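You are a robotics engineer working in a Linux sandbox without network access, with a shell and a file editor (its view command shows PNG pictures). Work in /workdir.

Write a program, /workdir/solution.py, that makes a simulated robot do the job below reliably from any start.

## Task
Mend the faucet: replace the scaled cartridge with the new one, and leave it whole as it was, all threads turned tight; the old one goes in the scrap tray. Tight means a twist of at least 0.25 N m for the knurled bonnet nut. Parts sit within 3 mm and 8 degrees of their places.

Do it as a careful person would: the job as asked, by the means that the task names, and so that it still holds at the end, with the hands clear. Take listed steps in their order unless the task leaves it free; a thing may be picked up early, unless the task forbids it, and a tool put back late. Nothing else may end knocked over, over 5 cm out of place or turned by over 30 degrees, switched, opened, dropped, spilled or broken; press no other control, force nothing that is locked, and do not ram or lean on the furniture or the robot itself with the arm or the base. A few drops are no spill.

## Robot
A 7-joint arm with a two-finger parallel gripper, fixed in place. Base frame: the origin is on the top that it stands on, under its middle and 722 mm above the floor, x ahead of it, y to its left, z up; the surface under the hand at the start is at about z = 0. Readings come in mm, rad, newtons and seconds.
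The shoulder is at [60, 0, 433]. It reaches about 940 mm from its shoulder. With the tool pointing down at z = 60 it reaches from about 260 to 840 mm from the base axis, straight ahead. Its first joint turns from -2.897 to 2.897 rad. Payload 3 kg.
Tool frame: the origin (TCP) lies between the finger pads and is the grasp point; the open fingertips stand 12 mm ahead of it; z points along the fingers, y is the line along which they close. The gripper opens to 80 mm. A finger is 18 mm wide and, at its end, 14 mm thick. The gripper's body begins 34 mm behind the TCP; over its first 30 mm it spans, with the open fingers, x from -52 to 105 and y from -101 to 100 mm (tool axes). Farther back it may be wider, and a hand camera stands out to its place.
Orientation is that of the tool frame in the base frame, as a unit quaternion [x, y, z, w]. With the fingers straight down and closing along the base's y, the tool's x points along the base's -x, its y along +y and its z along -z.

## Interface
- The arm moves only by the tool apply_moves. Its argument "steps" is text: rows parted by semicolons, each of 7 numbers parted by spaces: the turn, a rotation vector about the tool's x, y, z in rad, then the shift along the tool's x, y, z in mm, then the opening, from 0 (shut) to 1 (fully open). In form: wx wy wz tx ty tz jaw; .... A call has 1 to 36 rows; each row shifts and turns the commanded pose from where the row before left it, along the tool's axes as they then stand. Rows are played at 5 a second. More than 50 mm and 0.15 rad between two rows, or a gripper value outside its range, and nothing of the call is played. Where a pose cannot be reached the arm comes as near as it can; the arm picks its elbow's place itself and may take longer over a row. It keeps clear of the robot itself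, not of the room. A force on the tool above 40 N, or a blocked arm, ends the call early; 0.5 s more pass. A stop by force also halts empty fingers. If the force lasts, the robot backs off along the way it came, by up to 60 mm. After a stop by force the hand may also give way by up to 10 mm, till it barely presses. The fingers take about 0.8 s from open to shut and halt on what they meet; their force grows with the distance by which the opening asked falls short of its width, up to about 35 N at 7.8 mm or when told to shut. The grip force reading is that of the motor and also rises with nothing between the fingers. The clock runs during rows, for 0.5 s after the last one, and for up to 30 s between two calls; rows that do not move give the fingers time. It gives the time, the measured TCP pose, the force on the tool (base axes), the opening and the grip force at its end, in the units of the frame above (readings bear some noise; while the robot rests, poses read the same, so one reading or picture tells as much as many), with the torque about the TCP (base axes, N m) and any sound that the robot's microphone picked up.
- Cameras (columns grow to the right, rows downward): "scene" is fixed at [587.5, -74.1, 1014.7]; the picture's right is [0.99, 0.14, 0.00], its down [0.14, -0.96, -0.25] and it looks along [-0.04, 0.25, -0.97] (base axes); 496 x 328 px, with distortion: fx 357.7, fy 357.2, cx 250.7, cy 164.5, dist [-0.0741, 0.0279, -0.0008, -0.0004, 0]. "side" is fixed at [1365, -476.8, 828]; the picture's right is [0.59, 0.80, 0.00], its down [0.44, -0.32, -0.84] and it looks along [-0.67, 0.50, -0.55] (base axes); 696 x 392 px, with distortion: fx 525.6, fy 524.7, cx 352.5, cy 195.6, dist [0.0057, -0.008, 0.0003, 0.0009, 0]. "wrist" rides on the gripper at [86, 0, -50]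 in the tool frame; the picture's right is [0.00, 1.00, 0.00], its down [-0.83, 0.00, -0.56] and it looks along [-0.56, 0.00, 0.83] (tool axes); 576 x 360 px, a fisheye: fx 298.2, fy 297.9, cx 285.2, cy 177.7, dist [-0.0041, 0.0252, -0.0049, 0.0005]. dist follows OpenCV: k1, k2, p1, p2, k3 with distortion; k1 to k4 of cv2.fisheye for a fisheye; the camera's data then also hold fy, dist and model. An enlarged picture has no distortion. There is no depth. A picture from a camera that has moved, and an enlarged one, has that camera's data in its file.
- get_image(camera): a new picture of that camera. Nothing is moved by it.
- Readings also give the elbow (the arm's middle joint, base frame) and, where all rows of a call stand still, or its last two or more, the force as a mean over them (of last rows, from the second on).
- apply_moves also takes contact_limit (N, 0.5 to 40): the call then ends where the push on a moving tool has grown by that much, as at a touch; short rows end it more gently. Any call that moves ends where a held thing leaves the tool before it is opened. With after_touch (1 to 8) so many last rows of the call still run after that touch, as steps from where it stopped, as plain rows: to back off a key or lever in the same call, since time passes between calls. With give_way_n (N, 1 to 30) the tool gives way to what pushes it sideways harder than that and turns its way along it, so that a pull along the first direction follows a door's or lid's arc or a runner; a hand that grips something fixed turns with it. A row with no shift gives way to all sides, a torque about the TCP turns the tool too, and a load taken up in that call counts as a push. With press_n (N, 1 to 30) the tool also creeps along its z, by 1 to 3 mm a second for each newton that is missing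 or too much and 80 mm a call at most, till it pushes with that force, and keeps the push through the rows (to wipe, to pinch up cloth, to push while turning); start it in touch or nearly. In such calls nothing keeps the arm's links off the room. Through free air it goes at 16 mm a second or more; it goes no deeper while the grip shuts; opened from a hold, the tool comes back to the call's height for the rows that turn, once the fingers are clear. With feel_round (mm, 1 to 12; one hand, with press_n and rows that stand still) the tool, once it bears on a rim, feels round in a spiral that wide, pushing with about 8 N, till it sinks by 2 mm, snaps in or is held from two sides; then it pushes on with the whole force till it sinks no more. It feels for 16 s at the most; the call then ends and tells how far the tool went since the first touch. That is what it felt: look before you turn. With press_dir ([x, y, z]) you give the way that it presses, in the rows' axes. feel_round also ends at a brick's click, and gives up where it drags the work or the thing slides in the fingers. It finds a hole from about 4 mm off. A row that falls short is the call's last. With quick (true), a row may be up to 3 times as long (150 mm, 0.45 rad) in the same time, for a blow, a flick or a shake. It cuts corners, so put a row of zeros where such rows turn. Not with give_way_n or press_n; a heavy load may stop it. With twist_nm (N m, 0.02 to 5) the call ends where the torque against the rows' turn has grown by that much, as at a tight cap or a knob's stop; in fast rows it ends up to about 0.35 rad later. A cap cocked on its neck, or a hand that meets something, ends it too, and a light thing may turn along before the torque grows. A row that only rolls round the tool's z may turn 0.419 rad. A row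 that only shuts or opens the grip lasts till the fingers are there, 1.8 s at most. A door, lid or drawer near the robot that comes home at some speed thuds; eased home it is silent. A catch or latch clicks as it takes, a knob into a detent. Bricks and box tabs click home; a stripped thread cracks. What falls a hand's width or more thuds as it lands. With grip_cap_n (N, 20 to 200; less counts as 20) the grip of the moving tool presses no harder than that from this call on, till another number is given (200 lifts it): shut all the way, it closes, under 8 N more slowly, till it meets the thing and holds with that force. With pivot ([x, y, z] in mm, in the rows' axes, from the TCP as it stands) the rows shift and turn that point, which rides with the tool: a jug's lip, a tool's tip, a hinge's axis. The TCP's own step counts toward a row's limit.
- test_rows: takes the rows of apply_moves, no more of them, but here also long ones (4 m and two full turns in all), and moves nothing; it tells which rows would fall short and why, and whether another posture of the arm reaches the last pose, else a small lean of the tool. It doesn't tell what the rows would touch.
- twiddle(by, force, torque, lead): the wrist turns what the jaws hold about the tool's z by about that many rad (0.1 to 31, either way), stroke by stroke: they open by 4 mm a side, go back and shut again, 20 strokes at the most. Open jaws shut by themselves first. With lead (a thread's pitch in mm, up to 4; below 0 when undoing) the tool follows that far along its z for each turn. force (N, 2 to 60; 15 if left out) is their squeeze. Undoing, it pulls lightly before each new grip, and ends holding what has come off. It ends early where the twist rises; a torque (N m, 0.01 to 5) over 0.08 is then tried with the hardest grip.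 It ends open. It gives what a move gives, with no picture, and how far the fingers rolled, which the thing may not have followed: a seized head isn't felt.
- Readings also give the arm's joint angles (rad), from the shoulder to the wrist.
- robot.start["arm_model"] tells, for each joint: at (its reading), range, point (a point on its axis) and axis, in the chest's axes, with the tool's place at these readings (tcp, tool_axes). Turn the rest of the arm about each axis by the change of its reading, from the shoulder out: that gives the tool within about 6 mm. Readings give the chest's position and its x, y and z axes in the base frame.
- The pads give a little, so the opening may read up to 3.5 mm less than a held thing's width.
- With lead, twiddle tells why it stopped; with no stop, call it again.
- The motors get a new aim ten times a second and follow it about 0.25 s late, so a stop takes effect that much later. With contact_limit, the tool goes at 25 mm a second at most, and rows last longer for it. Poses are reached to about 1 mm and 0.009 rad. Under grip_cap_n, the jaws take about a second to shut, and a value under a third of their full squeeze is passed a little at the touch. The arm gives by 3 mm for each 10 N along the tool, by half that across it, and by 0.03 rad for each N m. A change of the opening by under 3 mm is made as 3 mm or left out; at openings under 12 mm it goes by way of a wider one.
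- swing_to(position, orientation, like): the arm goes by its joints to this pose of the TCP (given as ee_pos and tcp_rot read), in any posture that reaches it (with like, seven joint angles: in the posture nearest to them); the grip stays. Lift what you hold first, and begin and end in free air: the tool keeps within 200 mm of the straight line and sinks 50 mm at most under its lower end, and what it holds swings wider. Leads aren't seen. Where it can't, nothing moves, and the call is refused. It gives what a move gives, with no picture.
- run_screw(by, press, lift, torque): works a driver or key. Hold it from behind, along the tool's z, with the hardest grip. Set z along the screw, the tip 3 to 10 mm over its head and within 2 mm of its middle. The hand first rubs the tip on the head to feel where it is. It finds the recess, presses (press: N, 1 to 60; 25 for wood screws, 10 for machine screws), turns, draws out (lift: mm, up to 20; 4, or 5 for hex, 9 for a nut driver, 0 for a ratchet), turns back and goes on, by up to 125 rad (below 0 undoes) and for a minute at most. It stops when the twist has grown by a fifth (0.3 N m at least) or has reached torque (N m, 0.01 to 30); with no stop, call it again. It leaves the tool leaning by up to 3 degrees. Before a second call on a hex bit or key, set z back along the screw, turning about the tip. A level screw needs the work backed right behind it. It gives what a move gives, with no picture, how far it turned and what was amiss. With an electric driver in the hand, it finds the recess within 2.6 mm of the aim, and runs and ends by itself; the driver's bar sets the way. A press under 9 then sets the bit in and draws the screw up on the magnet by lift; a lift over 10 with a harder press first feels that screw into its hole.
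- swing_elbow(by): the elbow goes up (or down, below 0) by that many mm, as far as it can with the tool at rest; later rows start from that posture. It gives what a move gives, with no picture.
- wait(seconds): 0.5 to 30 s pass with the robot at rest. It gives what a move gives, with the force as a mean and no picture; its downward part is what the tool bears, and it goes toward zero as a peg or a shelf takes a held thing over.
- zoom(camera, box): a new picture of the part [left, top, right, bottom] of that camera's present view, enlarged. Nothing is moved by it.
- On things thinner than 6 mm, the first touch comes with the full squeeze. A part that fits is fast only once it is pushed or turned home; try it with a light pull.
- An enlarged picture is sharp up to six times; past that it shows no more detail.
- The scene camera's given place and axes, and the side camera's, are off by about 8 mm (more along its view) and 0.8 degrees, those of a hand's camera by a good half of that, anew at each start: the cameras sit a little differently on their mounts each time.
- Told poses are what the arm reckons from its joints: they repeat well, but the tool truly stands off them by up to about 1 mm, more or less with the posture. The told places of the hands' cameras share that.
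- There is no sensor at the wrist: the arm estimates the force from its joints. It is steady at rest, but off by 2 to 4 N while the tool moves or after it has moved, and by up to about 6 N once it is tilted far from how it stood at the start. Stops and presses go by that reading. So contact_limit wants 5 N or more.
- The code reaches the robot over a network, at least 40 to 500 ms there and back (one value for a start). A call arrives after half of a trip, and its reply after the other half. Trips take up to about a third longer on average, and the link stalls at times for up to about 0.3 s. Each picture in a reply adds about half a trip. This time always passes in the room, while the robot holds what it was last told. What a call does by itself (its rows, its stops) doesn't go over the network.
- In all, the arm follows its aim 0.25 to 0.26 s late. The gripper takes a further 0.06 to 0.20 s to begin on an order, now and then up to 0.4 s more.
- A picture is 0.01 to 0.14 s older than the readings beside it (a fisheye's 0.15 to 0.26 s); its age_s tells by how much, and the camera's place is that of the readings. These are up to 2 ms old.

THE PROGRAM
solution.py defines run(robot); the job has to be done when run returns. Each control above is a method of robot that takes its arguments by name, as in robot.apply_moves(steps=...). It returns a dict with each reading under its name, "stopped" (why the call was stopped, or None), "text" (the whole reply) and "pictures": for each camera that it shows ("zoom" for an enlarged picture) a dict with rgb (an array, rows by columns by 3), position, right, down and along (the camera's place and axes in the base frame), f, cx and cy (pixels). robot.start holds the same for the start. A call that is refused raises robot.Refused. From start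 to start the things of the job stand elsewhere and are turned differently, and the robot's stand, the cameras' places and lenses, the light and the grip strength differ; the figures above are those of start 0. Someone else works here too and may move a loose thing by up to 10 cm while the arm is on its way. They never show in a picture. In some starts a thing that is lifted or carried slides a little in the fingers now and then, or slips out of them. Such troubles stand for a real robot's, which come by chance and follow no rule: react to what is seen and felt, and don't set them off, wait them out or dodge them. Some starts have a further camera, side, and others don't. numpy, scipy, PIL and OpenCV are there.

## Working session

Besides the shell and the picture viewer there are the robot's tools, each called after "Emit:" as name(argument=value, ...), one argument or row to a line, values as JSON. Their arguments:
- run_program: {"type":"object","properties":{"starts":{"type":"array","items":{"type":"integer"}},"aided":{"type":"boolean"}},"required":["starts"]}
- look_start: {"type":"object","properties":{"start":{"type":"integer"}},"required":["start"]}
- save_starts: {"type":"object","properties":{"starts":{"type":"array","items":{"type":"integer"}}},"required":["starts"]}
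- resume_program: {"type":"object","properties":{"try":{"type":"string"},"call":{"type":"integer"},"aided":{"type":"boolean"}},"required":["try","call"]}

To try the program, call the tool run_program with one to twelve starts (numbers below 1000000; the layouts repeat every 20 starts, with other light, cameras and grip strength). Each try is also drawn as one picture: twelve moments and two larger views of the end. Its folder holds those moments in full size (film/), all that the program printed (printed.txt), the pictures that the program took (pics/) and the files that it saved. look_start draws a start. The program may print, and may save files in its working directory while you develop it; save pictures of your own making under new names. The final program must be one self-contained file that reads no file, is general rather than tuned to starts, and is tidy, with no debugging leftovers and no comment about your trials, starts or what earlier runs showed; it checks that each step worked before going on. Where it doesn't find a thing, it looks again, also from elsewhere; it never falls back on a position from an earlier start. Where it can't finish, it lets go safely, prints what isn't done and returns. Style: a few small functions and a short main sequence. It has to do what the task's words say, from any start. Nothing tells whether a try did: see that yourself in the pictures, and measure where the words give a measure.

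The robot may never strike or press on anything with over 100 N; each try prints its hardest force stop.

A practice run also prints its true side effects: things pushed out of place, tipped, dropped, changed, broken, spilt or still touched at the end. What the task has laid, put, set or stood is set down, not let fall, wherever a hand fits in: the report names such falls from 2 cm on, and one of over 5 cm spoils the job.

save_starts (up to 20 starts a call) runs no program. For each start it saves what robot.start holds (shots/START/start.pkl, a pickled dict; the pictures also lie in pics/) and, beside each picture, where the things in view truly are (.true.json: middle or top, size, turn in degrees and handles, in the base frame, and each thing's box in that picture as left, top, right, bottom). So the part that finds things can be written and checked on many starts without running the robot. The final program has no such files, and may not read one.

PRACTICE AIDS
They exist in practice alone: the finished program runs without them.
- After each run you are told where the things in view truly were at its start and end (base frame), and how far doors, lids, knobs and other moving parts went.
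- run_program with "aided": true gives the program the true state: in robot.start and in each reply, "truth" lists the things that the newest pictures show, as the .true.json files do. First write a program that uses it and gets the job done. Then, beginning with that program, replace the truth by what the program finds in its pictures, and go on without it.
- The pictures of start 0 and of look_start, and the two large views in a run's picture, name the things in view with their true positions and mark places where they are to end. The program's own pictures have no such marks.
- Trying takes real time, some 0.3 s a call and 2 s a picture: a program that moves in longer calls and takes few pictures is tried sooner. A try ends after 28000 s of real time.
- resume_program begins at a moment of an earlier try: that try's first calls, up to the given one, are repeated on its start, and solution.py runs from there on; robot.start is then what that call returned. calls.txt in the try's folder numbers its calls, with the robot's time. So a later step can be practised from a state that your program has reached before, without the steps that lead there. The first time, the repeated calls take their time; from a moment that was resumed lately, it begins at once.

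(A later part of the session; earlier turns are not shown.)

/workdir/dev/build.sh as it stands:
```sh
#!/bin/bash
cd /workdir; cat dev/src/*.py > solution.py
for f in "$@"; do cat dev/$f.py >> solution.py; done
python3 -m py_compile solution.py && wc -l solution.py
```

```bash
cd /workdir; sed -n 881,1296p solution.py
```

```text
    def parking(self, part):
        """Goals on the nearest stretches of bare bench that lie neither behind the faucet nor beyond its spout."""
        spots = []
        for place in grid(self.faucet.pose[:3, 3], 360, 30):
            gap = min(thing.gap(place + 10 * UP) - 3 * thing.slack for thing in self.others(part))
            if gap > part.shape.radius + 25:
                around = [(picture, picture.project(grid(place, 90, 15))) for picture in self.overviews]
                bare = np.any([(sample(picture.colours, at) == WOOD) & picture.shows(at) for picture, at in around], 0)
                stretch = abs(norm((place - self.arm.shoulder)[:2]) - 480)
                x, y, _ = self.faucet.local(place)
                aside = (abs(x) < -y) + max(0, y - 50) / 60 + 8 * (1 - bare.mean())
                spots.append((norm((place - part.middle())[:2]) / 200 + (stretch / 180) ** 2 + aside, place))
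        spots = sorted(spots, key=lambda spot: spot[0])[:4]
        return self.resting(part, [(effort - spots[0][0], place) for effort, place in spots])

    def lift(self):
        """Draws the held part straight up, clear of what it sat on."""
        goal = raised(self.arm.aim, 24)
        for _ in range(3):
            if not self.move(goal, 1.5, still=1) and self.arm.tool[2, 3] > goal[2, 3] - 3:
                return
        raise Mishap(f"the {self.held.name} does not come free")

    def let_go(self, spare=14):
        """Opens, draws the fingers back, and feels that the part has stayed behind."""
        part, self.held = self.held, None
        part.at(self.arm.tool @ inv(self.hold))
        self.arm.grip(min(80, round(self.width) + spare))
        self.move(self.arm.aim @ pose(-HOVER * UP), 10)
        if part is self.lever and self.arm.grip(self.width - 8) > self.width - 4:
            self.held, self.width = part, self.arm.grip(0)
            raise Clinging(f"the {part.name} clings to a finger")

    def set_down(self, goal, doubt=0):
        """Carries the held part to a goal and lowers it till it stands; it may hang lower than known by `doubt`."""
        self.travel(raised(goal @ self.hold, MARGIN + 5 + doubt))
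        if not self.move(raised(goal @ self.hold, -10), 1.6, contact_limit=6):
            raise Mishap(f"the {self.held.name} met nothing to stand on")
        self.let_go()

    def empty_hand(self):
        """After a mishap: sets down what the fingers still hold, or notes where they lost it."""
        part = self.held
        if part:
            self.width, part.pose = self.arm.grip(0), self.arm.tool @ inv(self.hold)
            if self.width > 4:
                way = self.plan(part, self.hold, self.width, self.parking(part))
                if not way:
                    raise Mishap(f"there is no place for the {part.name}")
                self.set_down(way[1], 20)
            else:
                self.held, part.known = None, False
                self.arm.grip(round(self.width) + 14)
                self.move(raised(self.arm.aim, 2 * HOVER))


# ---------------------------------------------------------------- the job

THREAD, LEAD = 5.0, 1.5                                     # the nut's travel, in all and for each turn
NUT_GRIP, STROKE = 17.0, 4 * np.pi / 3                      # the hand's height on the nut, and its turn between grips
LUG = 11.0                                                  # how deep the cartridge's lug goes into its notch
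TIGHT = 0.65                                                # N m; well over what is asked for, as the arm feels it roughly


def glimpses(shop):
    """Pictures that may show the faucet, each with the stretch of bench to search: (picture, centre, radius)."""
    for camera, data in sorted(shop.robot.start["pictures"].items()):
        yield Picture(data, shop.bench[camera]), shop.arm.shoulder, 850
    for swing in (0, 0.7, -0.7, -1.4, 1.4):
        place = shop.arm.shoulder * (1, 1, 0) + carry(pose(yaw=swing), (520, 0, 0))
        picture = shop.look(place, 560, lean=0.2)
        if picture:
            yield picture, place, 350
        data = shop.robot.get_image(camera="scene")["pictures"]["scene"]
        yield Picture(data, shop.bench["scene"]), shop.arm.shoulder, 850


def find_faucet(shop, whole):
    for picture, centre, radius in glimpses(shop):
        T, quality = shop.spot(whole, [picture], centre, radius)
        closer = quality > 0.7 * SURE and shop.look(carry(T, WHOLE.middle), 450, [0], 190, 0.15)
        if closer:
            whole.pose, quality = shop.spot(whole, [closer], carry(T, WHOLE.middle), 80)
            if quality > 0.8 * SURE:
                return closer
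    raise Trouble("the faucet is nowhere to be seen")


def calibrate(shop, whole, pictures):
    """How the faucet stands and how the hand's camera truly sits, from several pictures of the faucet."""
    fits = []
    for picture in pictures:
        starts = search(WHOLE, [grounded(WHOLE, whole.pose, 0 * UP)], grid(whole.middle(), 30, 2), [(picture, ())], 2)
        T, quality = shop.refine(whole, starts, [picture], (10, 10, 10, 0.02, 0.02, 0.03), 4)
        fits += [(picture, T)] * int(quality > 0.8 * SURE)
    if len(fits) < 4:
        raise Mishap("the faucet does not show clearly")
    level, x = pose(whole.pose[:3, 3] * (1, 1, 0), yaw_of(whole.pose)), np.zeros(12)
    spread = np.array([20, 20, 1, 0.002, 0.002, 0.1, 4, 4, 8, 0.008, 0.008, 0.008])

    def sighting(picture, T):
        seen, pixels, normals, _ = picture.outline(WHOLE, T, picture.screens)
        scale = picture.scale(T[:3, 3])
        miss, clear = picture.nearest_edges(pixels, normals, 2 * scale)
        return picture, WHOLE.points[seen], pixels + miss[:, None] * normals, normals / scale, clear * 6 / len(seen) ** 0.5

    def misses(x, sightings):
        rows = [x / spread]
        for picture, points, edges, normals, weights in sightings:
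            pixels = picture.project(carry(nudged(level, x[:6]), points), nudged(picture.told, x[6:]))
            miss = ((pixels - edges) * normals).sum(1)
            rows.append(weights * miss / (1 + (miss / 0.7) ** 2) ** 0.25)
        return np.concatenate(rows)

    for _ in range(4):
        x = least_squares(misses, x, x_scale=spread, args=([sighting(*entry) for entry in fits],)).x
        fits = [(picture, picture.pose @ inv(nudged(picture.told, x[6:])) @ nudged(level, x[:6])) for picture, _ in fits]
    return nudged(level, x[:6]), nudged(np.eye(4), x[6:])


def find_surroundings(shop):
    """Finds the things round the faucet from high above it, and from beside it if one that is needed is missing."""
    centre = shop.faucet.pose[:3, 3]
    for place in [centre, *grid(centre, 250, 250)[[0, 1, 3, 4]]]:
        pictures = list(filter(None, (shop.look(place, 580, [winding], lean=0.3) for winding in (2.1, 0, -2.1))))
        shop.overviews += pictures
        for thing in (shop.leaflet, shop.carton, shop.tray, shop.new):
            if not thing.known:
                thing.pose, quality = shop.spot(thing, pictures, place, 500)
                thing.known = quality > 0.8 * SURE
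        if shop.tray.known and shop.new.known:
            return
    raise Trouble("the scrap tray or the new cartridge is nowhere to be seen")


def survey(shop):
    if not shop.faucet.known:
        whole = Thing("faucet", WHOLE, 9)
        pictures = [find_faucet(shop, whole)]
        for far, winding, lean in ((290, -1.5, 0.3), (270, -2.3, -0.1), (270, 0, 0.4), (320, 1.2, -0.1), (270, 2.3, 0.15)):
            pictures.append(shop.look(whole.middle() + 55 * UP, far, [winding], 125, lean))
        T, shop.mount = calibrate(shop, whole, filter(None, pictures))
        for thing, height in ((shop.wall, 0), (shop.faucet, 0),
                              (shop.old, CARTRIDGE_SEAT), (shop.nut, NUT_SEAT), (shop.lever, LEVER_SEAT)):
            thing.at(raised(T, height))
    find_surroundings(shop)


def offset(shop, part):
    """How far a part is from the faucet's axis, and how high."""
    x, y, z = shop.faucet.local(part.pose[:3, 3])
    return np.hypot(x, y), z


def turn_of(shop, part):
    """How far a part is turned from the spout."""
    return yaw_of(inv(shop.faucet.pose) @ part.pose)


def strokes(shop, angle, pace, **options):
    """Turns the nut by an angle (above 0 does it up) again and again, leaning a little the way it goes.
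    After each stroke it yields, with the nut still in the grip, why the stroke was stopped."""
    arm, shop.held = shop.arm, None
    centre = raised(shop.faucet.pose, NUT_SEAT + NUT_GRIP)
    grips = [centre @ hand_pose(0 * UP, turn_of(shop, shop.nut) + spin) for spin in TWELFTHS]
    start = min(grips, key=lambda T: abs(arm.winding(T) + angle / 2))
    turns = np.linspace(0, angle, 12 * pace + 1)
    way = [start @ pose((np.sign(angle) + LEAD * turn / 2 / np.pi) * UP, turn) for turn in turns]
    for _ in range(14):
        arm.grip(64)
        shop.follow(arm.way(start, 10), still=1)
        arm.settle()
        shop.width = arm.grip(0)
        yield shop.follow([start, *way[1:]], **options)
    raise Mishap("the bonnet nut turns and turns")


def comes_free(shop):
    """Whether the gripped part follows a light pull."""
    height = shop.arm.tool[2, 3]
    shop.move(raised(shop.arm.aim, 5), 1.3, still=2)
    return shop.arm.tool[2, 3] > height + 3


def unscrew(shop):
    """Turns the gripped nut back till a light pull lifts it."""
    if not comes_free(shop):
        for stopped in strokes(shop, -STROKE, 1):
            if stopped:
                raise Mishap("the bonnet nut does not turn")
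            shop.hold = hand_pose((shop.arm.tool[2, 3] - shop.faucet.pose[2, 3] - NUT_SEAT - THREAD) * UP, 0)
            if comes_free(shop):
                break
    shop.held = shop.nut


def pick(shop, part, goals):
    """Takes a part up, first sliding it out or standing it upright where no grip leads to a goal; returns the goal."""
    for _ in range(4):
        shop.locate(part)
        direct = shop.choose(part, goals)
        way = direct or shop.choose(part, shop.parking(part))
        if not way:
            shop.drag_out(part)
            continue
        goal = way[0]
        shop.take(part, *way[1:])
        away, height = offset(shop, part)
        if part is shop.nut and away < 5 and height < NUT_SEAT + THREAD + 2:
            unscrew(shop)
            goal = shop.plan(part, shop.hold, shop.width, goals if direct else shop.parking(part))[1]
        shop.lift()
        if direct:
            return goal
        shop.set_down(goal)
        shop.balked += [goal @ shop.hold] * int(topples(part.shape, goal))
        part.known = False
    raise Mishap(f"the {part.name} does not lie fit for a grip")


def take_off(shop, part):
    """Takes a part off the faucet and sets it aside."""
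    if not part.known:
        shop.locate(part)
    if clearance(part.shape, raised(part.pose, 20), FAUCET, shop.faucet.pose) < 15 or offset(shop, part)[1] > 45:
        shop.set_down(pick(shop, part, shop.parking(part)))


def in_tray(shop):
    """Looks whether the scaled cartridge is down in the tray."""
    old, tray = shop.old, shop.tray
    pictures = shop.locate(old)
    tray.pose, quality = shop.refine(tray, [tray.pose], pictures, (3, 3, 1, 0.005, 0.005, 0.05))
    return quality > SURE and (np.abs(tray.local(old.middle())) < (48, 33, 26)).all()


def scrap_old(shop):
    shop.locate(shop.tray)
    try:
        goal = pick(shop, shop.old, shop.resting(shop.old, [(0, carry(shop.tray.pose, 4 * UP))]))
    except Mishap:
        if shop.held or not in_tray(shop):
            raise
        return
    shop.travel(raised(goal @ shop.hold, HOVER))
    shop.confirm(shop.tray)
    shop.set_down(goal)
    if not in_tray(shop):
        raise Mishap("the scaled cartridge is not in the tray")


def line_up(shop, seat, height):
    """Brings the held part over its seat (in the faucet's frame) as one picture of the two shows them."""
    part, arm = shop.held, shop.arm
    shop.travel(raised(shop.faucet.pose @ seat, height) @ shop.hold)
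    arm.settle()
    expected = arm.tool @ inv(shop.hold)
    picture = shop.snap(expected[:3, 3] - 10 * UP, 65)
    slid = [raised(expected, -slide) for slide in (0, 4, 8)]
    held, quality = shop.refine(part, slid, [picture], (1, 1, 4, 0.02, 0.02, 0.1), 3)
    if quality > SURE:
        shop.hold = inv(held) @ arm.tool
    faucet, quality = shop.refine(shop.faucet, [shop.faucet.pose], [picture], (0.5, 0.5, 0.1, 0.001, 0.001, 0.002), 2)
    goal = (faucet if quality > 0.5 * SURE else shop.faucet.pose) @ seat @ shop.hold
    shop.move(raised(goal, height), still=1)
    arm.settle()
    return goal


def fetch(shop, part, height, yaws):
    """Takes a part up by a hold from above that suits a height on the faucet; returns that seat in the faucet's frame."""
    def goals(hold):
        if hold[2, 2] < -0.88 and hold[2, 3] > part.grips[0][0][2, 3] and norm(hold[:2, 3]) < 6:
            for yaw in yaws:
                yield 0, raised(shop.faucet.pose, height) @ pose(yaw=yaw)

    return inv(shop.faucet.pose) @ pick(shop, part, goals)


def lower(shop, goal):
    """Lowers the held part till it bears; returns how far above a goal the hand has stopped."""
    arm = shop.arm
    shop.move(raised(arm.aim, goal[2, 3] - arm.aim[2, 3] - 5), 2.5, contact_limit=10)
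    return arm.tool[2, 3] - goal[2, 3]


def put_on(shop, seat, height):
    """Lowers the held part onto a seat on the faucet. It feels round for the way in, and turns a lug to find its notch."""
    arm, lug = shop.arm, LUG if shop.held is shop.new else 0
    for _ in range(3):
        goal = line_up(shop, seat, height)
        short = lower(shop, goal)
        if short > 3 + lug:
            shop.follow([arm.aim], still=4, press_n=10, feel_round=3, press_dir=(-arm.tool[2, :3]).tolist())
            arm.aim, short = arm.tool, arm.tool[2, 3] - goal[2, 3]
        bearing = arm.aim @ inv(shop.hold)
        for twist in (0.07, -0.07, 0.14, -0.14):
            if 3 < short < 3 + lug:
                shop.move(raised(bearing, 3) @ pose(yaw=twist) @ shop.hold, 2, still=1)
                short = lower(shop, goal)
        if short < 3:
            return
    raise Mishap(f"the {shop.held.name} does not go on")


def check_seated(shop, part, seat, play, yaw=np.pi):
    """Looks whether a part sits straight on the faucet, no more than `play` above a seat and within `yaw` of the spout."""
    pictures = shop.locate(part)
    away, height = offset(shop, part)
    if away > 2 or not -5 < height - seat < play or tilt_of(part.pose) > 0.07 or abs(turn_of(shop, part)) > yaw:
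        raise Mishap(f"the {part.name} does not sit right")
    return pictures


def fit_new(shop):
    put_on(shop, fetch(shop, shop.new, CARTRIDGE_SEAT, [0]), 35)
    shop.let_go()
    check_seated(shop, shop.new, CARTRIDGE_SEAT, 1.8, 0.08)


def stands_twist(shop):
    """Turns the gripped nut on by small steps; whether it stands a steady twist, or forces the fingers apart."""
    arm, firm = shop.arm, 0
    for _ in range(8):
        shop.follow([arm.aim, arm.aim @ pose(yaw=0.06)], still=3)
        firm += arm.reply["torque"][2] > TIGHT or arm.reply["width"] > shop.width + 0.7
        if firm == 2:
            return True
    return False


def screw_on(shop):
    nut, arm = shop.nut, shop.arm
    put_on(shop, fetch(shop, nut, NUT_SEAT + THREAD, TWELFTHS), 49)
    shop.let_go()
    check_seated(shop, nut, NUT_SEAT + THREAD, 2)
    shop.travel(raised(nut.pose, HOVER) @ hand_pose(0 * UP, heading_of(arm.aim) - yaw_of(nut.pose)))
    for stopped in strokes(shop, STROKE, 3, twist_nm=0.35):
        if stopped and stands_twist(shop):
            break
    arm.grip(64)
    shop.move(raised(arm.aim, HOVER), 10)
    nut.at(raised(shop.faucet.pose, NUT_SEAT) @ pose(yaw=heading_of(arm.aim) - yaw_of(shop.faucet.pose)))
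    pictures = check_seated(shop, nut, NUT_SEAT, 1.8)
    shop.new.pose, _ = shop.refine(shop.new, [shop.new.pose], pictures, (0.5, 0.5, 0.5, 0.003, 0.003, 0.1), 2)


def snap_on(shop, seat):
    """Presses the held lever onto the stem, a little harder each time, and lets go; returns whether it snapped home."""
    arm, shop.arm.sounds = shop.arm, ""
    put_on(shop, seat, 26)
    rest = arm.tool
    for depth in (10, 12, 14, 16, 18, 21):
        if "snap" in arm.sounds or shop.move(raised(rest, -depth), 1.5, still=2):
            break
    shop.move(raised(arm.tool, -0.5), 2)
    shop.let_go(spare=40)
    return "snap" in arm.sounds


def press_lever_on(shop):
    snapped = snap_on(shop, fetch(shop, shop.lever, LEVER_SEAT + 1, [turn_of(shop, shop.new) / 2]))
    check_seated(shop, shop.lever, LEVER_SEAT, 2.5, 0.11)
    if not snapped:
        raise Mishap("the lever did not snap home")


def free_hand(shop):
    """Empties the hand. A lever that sticks to a finger is put on the stem, which holds it back while the fingers open."""
    try:
        shop.empty_hand()
    except Clinging:
        snap_on(shop, pose((LEVER_SEAT + 1) * UP))


def persist(shop, step, *details, goes=10):
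    """Does a step, and does it again after a mishap."""
    shop.balked = []
    for left in reversed(range(goes)):
        try:
            free_hand(shop)
            return step(shop, *details)
        except Mishap as mishap:
            print(f"Mishap: {mishap}.")
            if not left:
                raise


def withdraw(shop):
    """Sets down anything still held and raises the hand clear."""
    try:
        persist(shop, free_hand, goes=3)
    except Mishap:
        shop.arm.follow(between(shop.arm.aim, raised(shop.arm.aim, -shop.arm.aim[2, 3]), 2), contact_limit=6)
        shop.held = None
        shop.arm.grip(80)
    shop.move(raised(shop.arm.aim, max(0, 260 - shop.arm.aim[2, 3])))


def run(robot):
    shop = Shop(robot)
    steps = [("find the faucet, the tray and the new cartridge", survey),
             ("take the lever off", take_off, shop.lever),
             ("take the bonnet nut off", take_off, shop.nut),
             ("put the scaled cartridge in the tray", scrap_old),
             ("fit the new cartridge", fit_new),
             ("screw the bonnet nut tight", screw_on),
             ("press the lever on", press_lever_on)]
    try:
        while steps:
            persist(shop, *steps[0][1:])
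            steps.pop(0)
        print("The faucet is mended.")
    except (Trouble, robot.Refused) as trouble:
        print(f"Stopped, as {trouble}. Not done: {'; '.join(step[0] for step in steps)}.")
    withdraw(shop)
```

Emit:
run_program(
  starts=[212,213,214,215,216,217,218,219,220,221,222,223],
  aided=false,
)

```text
start 212: the program ran to its end; ended at 506 s after 273 calls; force stops 0; side effects: none; picture: runs/062_start212/film.png
truly, at the start (base frame, mm): new cartridge middle [362.0, -327.0, 32.0], turned 136.0 degrees; knurled bonnet nut middle [534.0, -272.0, 93.0], turned 135.0 degrees; faucet lever middle [557.0, -249.0, 129.0], turned 135.0 degrees; scrap tray top [357.0, -67.0, 4.0], turned 135.0 degrees; valve box middle [428.0, 159.0, 25.0], turned 145.0 degrees; scrap tray middle [357.0, -67.0, 14.0], turned 135.0 degrees
truly, at the end (base frame, mm): new cartridge middle [535.0, -271.0, 98.0], turned 137.0 degrees; knurled bonnet nut middle [534.0, -272.0, 93.0], turned 169.0 degrees; faucet lever middle [557.0, -248.0, 129.0], turned 137.0 degrees; scaled cartridge middle [357.0, -66.0, 36.0], turned -152.0 degrees; scrap tray top [357.0, -67.0, 4.0], turned 135.0 degrees; faucet leaflet middle [227.0, -420.0, 133.0], turned 138.0 degrees
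The faucet is mended.

start 213: the program ran to its end; ended at 516 s after 274 calls; force stops 0; side effects: none; picture: runs/062_start213/film.png
truly, at the start (base frame, mm): new cartridge middle [713.0, 305.0, 32.0], turned -144.0 degrees; knurled bonnet nut middle [520.0, 235.0, 93.0], turned -180.0 degrees; faucet lever middle [520.0, 268.0, 129.0], turned 180.0 degrees; scrap tray top [250.0, 255.0, 4.0], turned 180.0 degrees; scrap tray middle [250.0, 255.0, 14.0], turned 180.0 degrees; faucet leaflet middle [419.0, 1.0, 133.0], turned 161.0 degrees
truly, at the end (base frame, mm): new cartridge middle [520.0, 236.0, 98.0], turned 179.0 degrees; knurled bonnet nut middle [520.0, 235.0, 93.0], turned -143.0 degrees; faucet lever middle [521.0, 268.0, 129.0], turned 178.0 degrees; scaled cartridge middle [250.0, 254.0, 36.0], turned -60.0 degrees; scrap tray top [250.0, 255.0, 4.0], turned 180.0 degrees; faucet leaflet middle [419.0, 1.0, 133.0], turned 161.0 degrees
The faucet is mended.

start 214: the program ran to its end; ended at 569 s after 284 calls; force stops 0; side effects: none; picture: runs/062_start214/film.png
truly, at the start (base frame, mm): new cartridge middle [492.0, 353.0, 32.0], turned -175.0 degrees; knurled bonnet nut middle [530.0, 265.0, 93.0], turned 0.0 degrees; faucet lever middle [530.0, 232.0, 129.0], turned 0.0 degrees; scrap tray top [800.0, 245.0, 4.0], turned 0.0 degrees
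truly, at the end (base frame, mm): new cartridge middle [530.0, 263.0, 98.0], turned 1.0 degrees; knurled bonnet nut middle [530.0, 265.0, 93.0], turned 37.0 degrees; faucet lever middle [531.0, 232.0, 129.0], turned 1.0 degrees; scaled cartridge middle [801.0, 244.0, 36.0], turned -32.0 degrees; scrap tray top [800.0, 245.0, 4.0], turned 0.0 degrees; faucet leaflet middle [518.0, 525.0, 133.0], turned -8.0 degrees
The faucet is mended.

start 215: the program ran to its end; ended at 589 s after 316 calls; force stops 0; side effects: none; picture: runs/062_start215/film.png
truly, at the start (base frame, mm): new cartridge middle [262.0, 256.0, 32.0], turned 116.0 degrees; knurled bonnet nut middle [329.0, 350.0, 93.0], turned 45.0 degrees; faucet lever middle [352.0, 327.0, 129.0], turned 45.0 degrees; scrap tray top [534.0, 527.0, 4.0], turned 45.0 degrees
truly, at the end (base frame, mm): new cartridge middle [330.0, 349.0, 98.0], turned 45.0 degrees; knurled bonnet nut middle [329.0, 350.0, 93.0], turned 110.0 degrees; faucet lever middle [352.0, 327.0, 129.0], turned 45.0 degrees; scaled cartridge middle [538.0, 523.0, 36.0], turned 71.0 degrees; scrap tray top [534.0, 527.0, 4.0], turned 45.0 degrees; faucet leaflet middle [181.0, 650.0, 133.0], turned 45.0 degrees
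Mishap: the scaled cartridge slipped in the fingers.
Mishap: the new cartridge has been moved.
The faucet is mended.

start 216: the program ran to its end; ended at 516 s after 272 calls; force stops 0; side effects: none; picture: runs/062_start216/film.png
truly, at the start (base frame, mm): new cartridge middle [297.0, 659.0, 32.0], turned 90.0 degrees; knurled bonnet nut middle [308.0, 498.0, 93.0], turned -135.0 degrees; faucet lever middle [284.0, 522.0, 129.0], turned -135.0 degrees; scrap tray top [103.0, 322.0, 4.0], turned -135.0 degrees; faucet leaflet middle [412.0, 328.0, 133.0], turned -134.0 degrees; scrap tray middle [103.0, 322.0, 14.0], turned -135.0 degrees
truly, at the end (base frame, mm): new cartridge middle [307.0, 499.0, 98.0], turned -134.0 degrees; knurled bonnet nut middle [308.0, 498.0, 93.0], turned -94.0 degrees; faucet lever middle [284.0, 522.0, 129.0], turned -135.0 degrees; scaled cartridge middle [102.0, 321.0, 36.0], turned -61.0 degrees; scrap tray top [103.0, 322.0, 4.0], turned -135.0 degrees; faucet leaflet middle [412.0, 328.0, 133.0], turned -134.0 degrees
The faucet is mended.

start 217: the program ran to its end; ended at 637 s after 325 calls; force stops 0; side effects: none; picture: runs/062_start217/film.png
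truly, at the start (base frame, mm): new cartridge middle [114.0, 784.0, 32.0], turned -68.0 degrees; knurled bonnet nut middle [265.0, 570.0, 93.0], turned -90.0 degrees; faucet lever middle [232.0, 570.0, 129.0], turned -90.0 degrees; scrap tray top [245.0, 300.0, 4.0], turned -90.0 degrees; faucet leaflet middle [483.0, 545.0, 133.0], turned -101.0 degrees; scrap tray middle [245.0, 300.0, 14.0], turned -90.0 degrees
truly, at the end (base frame, mm): new cartridge middle [263.0, 570.0, 98.0], turned -89.0 degrees; knurled bonnet nut middle [265.0, 570.0, 93.0], turned -24.0 degrees; faucet lever middle [232.0, 569.0, 129.0], turned -88.0 degrees; scaled cartridge middle [247.0, 300.0, 36.0], turned -59.0 degrees; scrap tray top [245.0, 300.0, 4.0], turned -90.0 degrees; faucet leaflet middle [483.0, 545.0, 133.0], turned -101.0 degrees; scrap tray middle [245.0, 300.0, 14.0], turned -90.0 degrees
Mishap: the new cartridge slipped in the fingers.
The faucet is mended.

start 218: the program ran to its end; ended at 535 s after 308 calls; force stops 0; side effects: none; picture: runs/062_start218/film.png
truly, at the start (base frame, mm): new cartridge middle [732.0, 188.0, 32.0], turned 125.0 degrees; knurled bonnet nut middle [570.0, 235.0, 93.0], turned -180.0 degrees; faucet lever middle [570.0, 268.0, 129.0], turned 180.0 degrees; scrap tray top [300.0, 255.0, 4.0], turned 180.0 degrees; scrap tray middle [300.0, 255.0, 14.0], turned 180.0 degrees
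truly, at the end (base frame, mm): new cartridge middle [570.0, 237.0, 98.0], turned 179.0 degrees; knurled bonnet nut middle [570.0, 235.0, 93.0], turned -145.0 degrees; faucet lever middle [570.0, 268.0, 129.0], turned 179.0 degrees; scaled cartridge middle [299.0, 257.0, 36.0], turned -60.0 degrees; scrap tray top [300.0, 255.0, 4.0], turned 180.0 degrees; faucet leaflet middle [599.0, -26.0, 133.0], turned 169.0 degrees
Mishap: the lever slipped in the fingers.
Mishap: the scaled cartridge slipped in the fingers.
The faucet is mended.

start 219: the program ran to its end; ended at 582 s after 286 calls; force stops 0; side effects: none; picture: runs/062_start219/film.png
truly, at the start (base frame, mm): new cartridge middle [193.0, 472.0, 32.0], turned 73.0 degrees; knurled bonnet nut middle [258.0, 421.0, 93.0], turned 45.0 degrees; faucet lever middle [281.0, 397.0, 129.0], turned 45.0 degrees; scrap tray top [463.0, 598.0, 4.0], turned 45.0 degrees; faucet leaflet middle [127.0, 638.0, 133.0], turned 52.0 degrees
truly, at the end (base frame, mm): new cartridge middle [259.0, 420.0, 98.0], turned 44.0 degrees; knurled bonnet nut middle [258.0, 421.0, 93.0], turned 84.0 degrees; faucet lever middle [281.0, 397.0, 129.0], turned 44.0 degrees; scaled cartridge middle [463.0, 597.0, 36.0], turned 0.0 degrees; scrap tray top [463.0, 598.0, 4.0], turned 45.0 degrees; faucet leaflet middle [127.0, 638.0, 133.0], turned 52.0 degrees
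The faucet is mended.

start 220: the program ran to its end; ended at 617 s after 290 calls; force stops 0; side effects: none; picture: runs/062_start220/film.png
truly, at the start (base frame, mm): new cartridge middle [348.0, 300.0, 32.0], turned -127.0 degrees; knurled bonnet nut middle [530.0, 165.0, 93.0], turned 0.0 degrees; faucet lever middle [530.0, 132.0, 129.0], turned 0.0 degrees; scrap tray top [800.0, 145.0, 4.0], turned 0.0 degrees; faucet leaflet middle [533.0, 495.0, 133.0], turned -9.0 degrees; scrap tray middle [800.0, 145.0, 14.0], turned 0.0 degrees
truly, at the end (base frame, mm): new cartridge middle [530.0, 163.0, 98.0], turned 0.0 degrees; knurled bonnet nut middle [530.0, 165.0, 93.0], turned 37.0 degrees; faucet lever middle [530.0, 132.0, 129.0], turned 0.0 degrees; scaled cartridge middle [800.0, 142.0, 36.0], turned -30.0 degrees; scrap tray top [800.0, 145.0, 4.0], turned 0.0 degrees; faucet leaflet middle [533.0, 495.0, 133.0], turned -9.0 degrees
Mishap: the bonnet nut slipped in the fingers.
The faucet is mended.

start 221: the program ran to its end; ended at 613 s after 298 calls; force stops 0; side effects: none; picture: runs/062_start221/film.png
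truly, at the start (base frame, mm): new cartridge middle [271.0, 245.0, 32.0], turned -102.0 degrees; knurled bonnet nut middle [235.0, 530.0, 93.0], turned 90.0 degrees; faucet lever middle [268.0, 530.0, 129.0], turned 90.0 degrees; scrap tray top [255.0, 800.0, 4.0], turned 90.0 degrees; faucet leaflet middle [-3.0, 470.0, 133.0], turned 110.0 degrees
truly, at the end (base frame, mm): new cartridge middle [237.0, 530.0, 98.0], turned 89.0 degrees; knurled bonnet nut middle [235.0, 530.0, 93.0], turned 156.0 degrees; faucet lever middle [268.0, 529.0, 129.0], turned 89.0 degrees; scaled cartridge middle [256.0, 801.0, 36.0], turned 62.0 degrees; scrap tray top [255.0, 800.0, 4.0], turned 90.0 degrees; faucet leaflet middle [-3.0, 470.0, 133.0], turned 110.0 degrees
Mishap: the new cartridge has been moved.
The faucet is mended.

start 222: the program ran to its end; ended at 548 s after 284 calls; force stops 1, the hardest at 40 N; side effects: none; picture: runs/062_start222/film.png
truly, at the start (base frame, mm): new cartridge middle [168.0, 541.0, 32.0], turned 116.0 degrees; knurled bonnet nut middle [258.0, 491.0, 93.0], turned 45.0 degrees; faucet lever middle [281.0, 468.0, 129.0], turned 45.0 degrees; scrap tray top [463.0, 668.0, 4.0], turned 45.0 degrees
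truly, at the end (base frame, mm): new cartridge middle [259.0, 491.0, 98.0], turned 44.0 degrees; knurled bonnet nut middle [258.0, 491.0, 93.0], turned 55.0 degrees; faucet lever middle [281.0, 468.0, 129.0], turned 45.0 degrees; scaled cartridge middle [463.0, 667.0, 36.0], turned 0.0 degrees; scrap tray top [463.0, 668.0, 4.0], turned 45.0 degrees; faucet leaflet middle [75.0, 724.0, 133.0], turned 33.0 degrees
The faucet is mended.

start 223: the program ran to its end; ended at 571 s after 289 calls; force stops 0; side effects: none; picture: runs/062_start223/film.png
truly, at the start (base frame, mm): new cartridge middle [736.0, 389.0, 32.0], turned -111.0 degrees; knurled bonnet nut middle [590.0, 216.0, 93.0], turned -135.0 degrees; faucet lever middle [567.0, 239.0, 129.0], turned -135.0 degrees; scrap tray top [385.0, 39.0, 4.0], turned -135.0 degrees; faucet leaflet middle [723.0, 75.0, 133.0], turned -133.0 degrees; scrap tray middle [385.0, 39.0, 14.0], turned -135.0 degrees
truly, at the end (base frame, mm): new cartridge middle [590.0, 217.0, 98.0], turned -135.0 degrees; knurled bonnet nut middle [590.0, 216.0, 93.0], turned -73.0 degrees; faucet lever middle [567.0, 239.0, 129.0], turned -135.0 degrees; scaled cartridge middle [385.0, 37.0, 36.0], turned -88.0 degrees; scrap tray top [385.0, 39.0, 4.0], turned -135.0 degrees; faucet leaflet middle [723.0, 75.0, 133.0], turned -133.0 degrees; scrap tray middle [385.0, 39.0, 14.0], turned -135.0 degrees
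Mishap: the new cartridge has been moved.
The faucet is mended.
```

View /workdir/runs/062_start222/film.png

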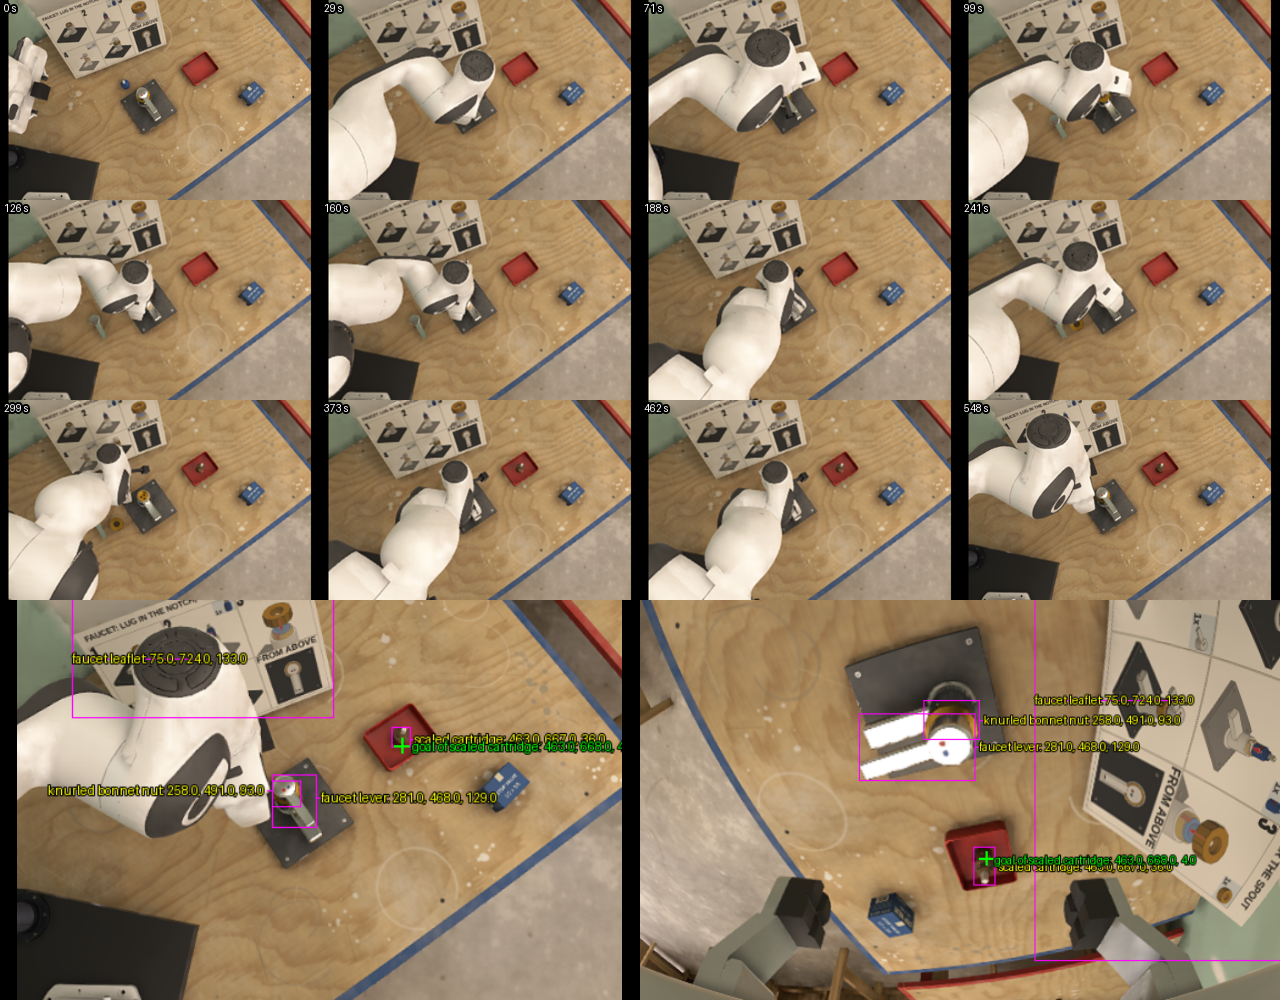

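```bash
cd /workdir; ls runs/062_start222; grep -n -i -E "stop|force" runs/062_start222/calls.txt | cut -c1-220 | head -20; tail -22 runs/062_start222/calls.txt | cut -c1-200
```

```text
calls.txt
film
film.png
pics
printed.txt
solution.py
263 514.0 s apply_moves
264 515.9 s apply_moves
265 520.0 s apply_moves
266 520.2 s test_rows
267 523.7 s apply_moves
268 524.7 s apply_moves
269 525.8 s apply_moves
270 525.9 s zoom
271 527.2 s apply_moves
272 528.3 s apply_moves
273 529.4 s apply_moves
274 532.8 s apply_moves
275 535.2 s apply_moves
276 536.9 s apply_moves
277 538.3 s apply_moves
278 539.8 s apply_moves
279 541.2 s apply_moves
280 541.4 s test_rows
281 543.9 s apply_moves
282 544.0 s zoom
283 547.4 s swing_to
284 547.5 s zoom
```

```bash
cd /workdir; cat dev/hooks.py; cat dev/lg.sh; cat dev/resgen.py; ls dev; ls runs | tail -30
```

```text
# ======== dev hooks ========
import time as _time, traceback as _tb, builtins as _bi
_log = open('log.txt', 'a'); _S = {}
def _L(*a):
    s = _S.get('shop'); _log.write(('%6.1f ' % s.arm.reply['clock'] if s else '') + 'c%d ' % _S.get('n', 0) + ' '.join(str(x) for x in a) + '\n'); _log.flush()
def _sh(T): return '%s y%.1f t%.1f' % (np.round(T[:3, 3], 1).tolist(), np.degrees(yaw_of(T)), np.degrees(tilt_of(T)))
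def _hd(T): return '%s h%.0f l%.0f' % (np.round(T[:3, 3], 1).tolist(), np.degrees(wrap(heading_of(T))), np.degrees(np.arctan2(T[2, 0], -T[2, 2])))
def _wrapm(cls, name, fmt):
    f = getattr(cls, name) if cls else globals()[name]
    def g(*a, **k):
        t = _time.process_time(); r = f(*a, **k); m = fmt(r, *a, **k)
        if m: _L(name, m, '(%.1fs)' % (_time.process_time() - t))
        return r
    setattr(cls, name, g) if cls else globals().__setitem__(name, g)
_wrapm(Shop, 'refine', lambda r, s, th, st, p, *a, **k: '%s n%d p%d %s q%.2f' % (th.name, len(st), len(p), _sh(r[0]), r[1]))
_wrapm(Shop, 'puzzle_out', lambda r, s, th, *a, **k: th.name)
_wrapm(Shop, 'snap', lambda r, s, *a, **k: None)
_wrapm(Shop, 'take', lambda r, s, th, *a, **k: '%s w%.1f hold %s hand %s' % (th.name, s.width, _hd(s.hold), _hd(s.arm.tool)))
_wrapm(Shop, 'choose', lambda r, s, th, *a, **k: '%s %s' % (th.name, r and 'hold %s hand %s goal %s by %s' % (_hd(r[1]), _hd(th.pose @ r[1]), _sh(r[0]), _hd(r[0] @ r[1]))))
_wrapm(Shop, 'travel', lambda r, s, g: '%s q%s' % (_hd(g), np.round(s.arm.joints, 1).tolist()))
_wrapm(None, 'calibrate', lambda r, s, *a: 'mount %s %s F %s' % (np.round(r[1][:3, 3], 2), np.round(np.degrees(rotvec(r[1])), 2), _sh(r[0])))
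_wrapm(None, 'line_up', lambda r, s, *a: 'hold %s goal %s' % (_hd(s.hold), _hd(r)))
_wrapm(None, 'comes_free', lambda r, s, *a, **k: '%s %s w%.1f F%s T%s' % (r, _hd(s.arm.tool), s.arm.reply['width'], s.arm.reply['ft_force'], s.arm.reply['torque']))
_wrapm(None, 'check_seated', lambda r, s, p, *a: '%s %s' % (p.name, [round(float(v), 2) for v in offset(s, p)]))
_init = Shop.__init__
def _ini(self, robot):
    _init(self, robot); _S['shop'] = self
Shop.__init__ = _ini
_fol = Arm.follow
def _follow(self, way, still=0, **o):
    r = _fol(self, way, still, **o); h = [l for l in self.reply['text'].split('\n') if l.startswith('heard')]
    if r or h or o or still==3 or _S.get('verbose'): _L('  >', o, _hd(self.tool), 'w%.1f' % self.reply['width'], 'F', self.reply['ft_force'], 'T', self.reply['torque'], (r or '')[:110], h)
    return r
Arm.follow = _follow
class _R:
    def __init__(s, r): s.r = r; s.start = r.start; s.Refused = r.Refused
    def __getattr__(s, n):
        f = getattr(s.r, n)
        def g(**k):
            _S['n'] = _S.get('n', 0) + 1; r = f(**k)
            if n == 'twiddle' or (n == 'swing_to' and r['stopped']): _L(n, repr(r.get('fingers rolled')), r['ee_pos'], 'w', r['width'], 'elbow', r['elbow'], np.round(r['joint angles'], 1).tolist(), r['stopped'], [l for l in r['text'].split('\n') if l.startswith(('heard', 'fingers', 'strokes'))])
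            if r.get('truth'): _L('    truth', '; '.join('%s %s y%s t%s' % (t['name'][-8:], t.get('centre', t.get('top')), t.get('yaw'), t.get('tilt')) for t in r['truth'] if 'leaf' not in t['name']))
            return r
        return g
def print(*a):
    _L('PRINT', *a); _bi.print(*a)
_run = run
def run(robot):
    t = _time.time()
    try: _run(_R(robot))
    except Exception: _L(_tb.format_exc()); _bi.print(_tb.format_exc()[-700:])
    _L('end real %.0fs cpu %.0fs' % (_time.time() - t, _time.process_time()))
#!/bin/bash
# lg.sh run from to : log between sim times
awk -v a=$2 -v b=$3 '$1+0>=a && $1+0<=b' /workdir/runs/$1/log.txt | sed -e 's/stopped in row/STOP/; s/the force on the tool changed by as much as was asked.*\[/touch [/; s/; the commanded pose.*\[/ [/; s/ ([0-9.]*s)$//; s/, .press_dir.: \[[^]]*\]//' | cut -c1-${4:-200}
"""resgen.py RUN CALL STEP : writes dev/res.py, which rebuilds the shop from the log and goes on at a step"""
import sys
exec(open('/workdir/dev/u.py').read())
run,call,step=sys.argv[1],int(sys.argv[2]),int(sys.argv[3])
M,F=mount_of(run); P={}
for l in open(f'/workdir/runs/{run}/log.txt'):
    m=re.search(r' c(\d+) refine (.+?) n\d+ p\d+ \[(.*?)\] y([-0-9.]+) t([-0-9.]+) q([0-9.]+)',l)
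    if m and ' n1 p1 ' not in l and int(m[1])<=call and float(m[6])>0.4: P[m[2]]=([float(v) for v in m[3].split(',')],float(m[4]))
    m=re.search(r' c(\d+) choose (.+?) hold .* goal \[(.*?)\] y([-0-9.]+)',l)
    if m and int(m[1])<=call: P[m[2]]=([float(v) for v in m[3].split(',')],float(m[4]))
P.pop('faucet',0)
bench=bench_hue(cv2.imread(f'/workdir/runs/{run}/pics/000_wrist.png')[...,::-1])
open('/workdir/dev/res.py','w').write(f'''

class Wood:
    colours=np.zeros((9,9),int)
    def project(s,p): return np.ones((len(p),2))*4
    def shows(s,p): return np.ones(len(p),bool)
_sinit=Shop.__init__
def _resumed(shop,robot):
    st=dict(robot.start); st['pictures']={{'wrist':robot.get_image(camera='wrist')['pictures']['wrist']}}; robot.start=st
    _sinit(shop,robot); shop.overviews=[Wood()]; shop.bench['wrist']=np.array({bench.tolist()})
    shop.mount=np.array({M.tolist()}); shop.faucet.at(np.array({F.tolist()})); shop.wall.at(shop.faucet.pose)
    for name,(p,y) in {P}.items(): next(t for t in shop.things if t.name==name).at(pose(p,np.radians(y)))
    shop.arm.opening=st['width']
Shop.__init__=_resumed
_persist=persist; _skip=[{step}]
def persist(shop,step,*a,**k):
    if _skip[0]: _skip[0]-=1; return
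    return _persist(shop,step,*a,**k)
''')
print(P)
ba0.py
bench.py
build.sh
core.py
dims.py
drops.py
e.py
exp.py
he0.npy
hem.out
hem.pkl
hem.py
hem2.py
hooks.py
lg.sh
lib0.py
lib1.py
m.png
models.py
mont.py
o0.png
o1.png
o2.png
o3.png
o4.png
o5.png
o6.png
o7.png
old
ov.py
ov_scene.png
ov_side.png
ov_wrist.png
replay.py
res.py
res59.py
resgen.py
shapes.py
slips.py
src
src_017
src_022
src_035
src_044
src_060
sub.py
t.py
t89.py
u.py
u2.py
util.py
060_start109
060_start110
060_start119
060_start122
060_start126
060_start139
061_start200
061_start201
061_start202
061_start203
061_start204
061_start205
061_start206
061_start207
061_start208
061_start209
061_start210
061_start211
062_start212
062_start213
062_start214
062_start215
062_start216
062_start217
062_start218
062_start219
062_start220
062_start221
062_start222
062_start223
```

```bash
cd /workdir; for s in 200 202 203; do echo == $s; grep -n -E "twist_nm|> \{\} .*w5[0-9]|check_seated" runs/061_start$s/log.txt | sed -e 's/stopped in row/STOP/' | cut -c1-210 | tail -18; done; echo; sed -n 225,266p runs/062_start222/calls.txt | tr '\n' ';'
```

```text
== 200
109: 303.3 c165 check_seated new cartridge [0.44, 65.93] (1.0s)
133: 355.9 c198 check_seated bonnet nut [0.48, 88.35] (0.6s)
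135: 373.5 c207   > {'twist_nm': 0.35} [530.6, 164.2, 98.7] h120 l-0 w52.1 F [6.1, -4.0, -0.8] T [0.19, 0.18, 0.02]  []
136: 393.3 c213   > {'twist_nm': 0.35} [531.0, 163.5, 99.0] h119 l-0 w52.1 F [7.6, -5.7, -0.9] T [0.08, 0.4, 0.09]  []
137: 413.1 c219   > {'twist_nm': 0.35} [530.4, 163.8, 99.1] h119 l-0 w52.2 F [3.2, -3.5, -1.2] T [0.39, -0.12, 0.02]  []
138: 432.4 c225   > {'twist_nm': 0.35} [530.3, 164.5, 99.6] h120 l0 w51.9 F [0.4, -5.1, -1.4] T [0.43, -0.08, 0.11]  []
139: 448.8 c231   > {'twist_nm': 0.35} [530.9, 165.8, 99.7] h-121 l-0 w51.9 F [3.0, -0.7, 0.7] T [0.53, 1.14, -0.36] STOP 20: the torque grew by the amount asked; the commanded pose is now the measured one []
140: 450.1 c232   > {} [531.0, 165.9, 99.6] h-123 l-0 w51.9 F [1.4, -1.2, -0.4] T [0.56, 0.74, 0.6]  []
141: 451.5 c233   > {} [531.1, 165.9, 99.6] h-126 l-0 w51.9 F [0.6, -1.1, -1.4] T [-0.57, -0.68, 0.46]  []
142: 452.8 c234   > {} [531.2, 165.9, 99.6] h-129 l-0 w51.9 F [1.4, -1.6, -1.0] T [-0.76, -0.5, 0.61]  []
143: 454.2 c235   > {} [531.2, 165.8, 99.6] h-132 l-1 w51.9 F [0.9, -2.5, -1.2] T [-0.41, -0.3, 0.84]  []
144: 455.5 c236   > {} [531.4, 165.9, 99.6] h-136 l-0 w52.6 F [1.1, -1.5, -1.0] T [0.51, 0.25, 1.15]  []
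151: 463.4 c244 check_seated bonnet nut [0.51, 83.72] (0.7s)
176: 514.7 c280 check_seated lever [0.27, 110.57] (0.7s)
== 202
107: 353.1 c161 check_seated new cartridge [0.36, 65.42] (1.2s)
146: 438.4 c212 check_seated bonnet nut [0.25, 87.7] (0.7s)
148: 460.2 c220   > {'twist_nm': 0.35} [257.4, 491.3, 99.3] h164 l0 w52.1 F [-1.8, 3.3, 2.1] T [-0.02, 0.17, -0.2]  []
149: 482.4 c226   > {'twist_nm': 0.35} [258.0, 491.0, 99.6] h164 l-0 w52.1 F [-0.2, 3.9, 1.4] T [0.07, 0.09, -0.2]  []
150: 503.3 c232   > {'twist_nm': 0.35} [257.7, 491.4, 98.7] h165 l-0 w52.1 F [-2.9, 3.3, 1.6] T [-0.15, 0.2, 0.04]  []
151: 529.3 c238   > {'twist_nm': 0.35} [258.3, 491.3, 99.4] h164 l0 w52.1 F [-1.3, 4.2, 0.3] T [-0.36, -0.23, -0.18]  []
152: 547.4 c244   > {'twist_nm': 0.35} [257.4, 491.5, 99.6] h-75 l-0 w52.1 F [-1.2, -0.4, 2.5] T [0.0, 0.61, -0.15] STOP 20: the torque grew by the amount asked; the commanded pose is now the measured one []
153: 549.0 c245   > {} [257.4, 491.5, 99.6] h-77 l-0 w52.1 F [1.2, -0.2, 1.5] T [0.05, 0.92, 0.53]  []
154: 550.7 c246   > {} [257.4, 491.5, 99.5] h-80 l-0 w52.1 F [-1.8, -0.2, 0.4] T [-0.12, -0.74, 0.41]  []
155: 552.3 c247   > {} [257.4, 491.6, 99.5] h-83 l-0 w52.1 F [1.6, -0.8, 1.7] T [0.2, 0.95, 0.76]  []
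156: 554.0 c248   > {} [257.4, 491.9, 99.6] h-86 l-0 w52.6 F [-0.3, 1.3, 2.4] T [-0.17, -0.31, 0.54]  []
157: 555.7 c249   > {} [257.4, 491.8, 99.5] h-90 l-0 w53.0 F [0.6, -0.9, 1.0] T [0.17, 0.46, 0.62]  []
164: 565.9 c257 check_seated bonnet nut [0.41, 83.69] (0.6s)
190: 628.9 c292 check_seated lever [0.06, 110.58] (0.7s)
== 203
107: 321.5 c164 check_seated new cartridge [0.31, 66.46] (1.1s)
130: 368.7 c196 check_seated bonnet nut [0.18, 88.67] (0.6s)
132: 384.7 c202   > {'twist_nm': 0.35} [590.2, 215.9, 99.5] h134 l0 w52.1 F [-5.2, -0.6, 2.5] T [0.23, -0.4, 0.03]  []
133: 405.1 c208   > {'twist_nm': 0.35} [590.2, 215.6, 99.2] h134 l-0 w52.1 F [-5.4, -3.4, 1.3] T [0.09, -0.41, 0.11]  []
134: 425.9 c214   > {'twist_nm': 0.35} [590.3, 215.6, 99.6] h135 l0 w52.1 F [-4.0, -2.8, 2.0] T [0.46, -0.12, -0.07]  []
135: 446.4 c220   > {'twist_nm': 0.35} [590.5, 215.3, 99.3] h134 l-0 w52.1 F [-0.4, -3.3, 0.5] T [0.41, -0.16, 0.11]  []
136: 463.3 c226   > {'twist_nm': 0.35} [590.8, 215.1, 99.8] h-106 l-0 w52.1 F [-1.0, -1.8, 3.2] T [0.29, 0.18, -0.19] STOP 20: the torque grew by the amount asked; the commanded pose is now the measured one []
137: 464.8 c227   > {} [590.8, 215.1, 99.8] h-108 l-0 w52.1 F [-1.7, -3.0, 0.9] T [0.09, -0.33, 0.56]  []
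138: 466.2 c228   > {} [590.8, 215.2, 99.7] h-111 l-0 w52.1 F [-0.7, -4.6, -0.8] T [0.37, -0.47, 0.62]  []
139: 467.7 c229   > {} [590.8, 215.3, 99.7] h-114 l-0 w52.1 F [-1.7, -3.0, -0.9] T [0.36, -0.27, 1.1]  []
140: 469.2 c230   > {} [591.0, 215.5, 99.7] h-118 l-0 w52.7 F [-1.6, -3.2, -0.2] T [0.51, -0.13, 1.04]  []
147: 478.0 c238 check_seated bonnet nut [0.07, 83.77] (0.7s)
172: 533.9 c273 check_seated lever [0.11, 111.24] (0.7s)

225 450.7 s apply_moves;226 452.2 s apply_moves;227 453.6 s apply_moves;228 455.1 s apply_moves;229 456.6 s apply_moves;230 457.8 s apply_moves;231 462.2 s apply_moves;232 463.3 s apply_moves;233 465.1 s apply_moves;234 474.1 s apply_moves;235 475.6 s apply_moves;236 477.1 s apply_moves;237 478.7 s apply_moves;238 480.2 s apply_moves;239 481.6 s apply_moves;240 483.1 s apply_moves;241 484.5 s apply_moves;242 486.0 s apply_moves;243 487.2 s apply_moves;244 488.7 s apply_moves;245 488.9 s test_rows;246 490.7 s apply_moves;247 490.9 s zoom;248 491.3 s test_rows;249 494.6 s apply_moves;250 494.7 s zoom;251 495.4 s test_rows;252 498.1 s apply_moves;253 498.2 s zoom;254 498.6 s test_rows;255 502.1 s apply_moves;256 502.2 s zoom;257 505.0 s test_rows;258 508.2 s apply_moves;259 509.3 s apply_moves;260 510.3 s apply_moves;261 510.5 s zoom;262 511.7 s apply_moves;263 514.0 s apply_moves;264 515.9 s apply_moves;265 520.0 s apply_moves;266 520.2 s test_rows;
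```

```bash
cd /workdir; cp solution.py dev/final_062.py; dev/build.sh hooks
```

```text
1350 solution.py
```

Emit:
run_program(
  starts=[222],
  aided=false,
)

```text
start 222: the program ran to its end; ended at 549 s after 286 calls; force stops 0; side effects: none; picture: runs/063_start222/film.png
truly, at the start (base frame, mm): new cartridge middle [168.0, 541.0, 32.0], turned 116.0 degrees; knurled bonnet nut middle [258.0, 491.0, 93.0], turned 45.0 degrees; faucet lever middle [281.0, 468.0, 129.0], turned 45.0 degrees; scrap tray top [463.0, 668.0, 4.0], turned 45.0 degrees
truly, at the end (base frame, mm): new cartridge middle [259.0, 490.0, 98.0], turned 44.0 degrees; knurled bonnet nut middle [258.0, 491.0, 93.0], turned 51.0 degrees; faucet lever middle [281.0, 468.0, 129.0], turned 44.0 degrees; scaled cartridge middle [464.0, 666.0, 36.0], turned 1.0 degrees; scrap tray top [463.0, 668.0, 4.0], turned 45.0 degrees; faucet leaflet middle [75.0, 724.0, 133.0], turned 33.0 degrees
The faucet is mended.
```

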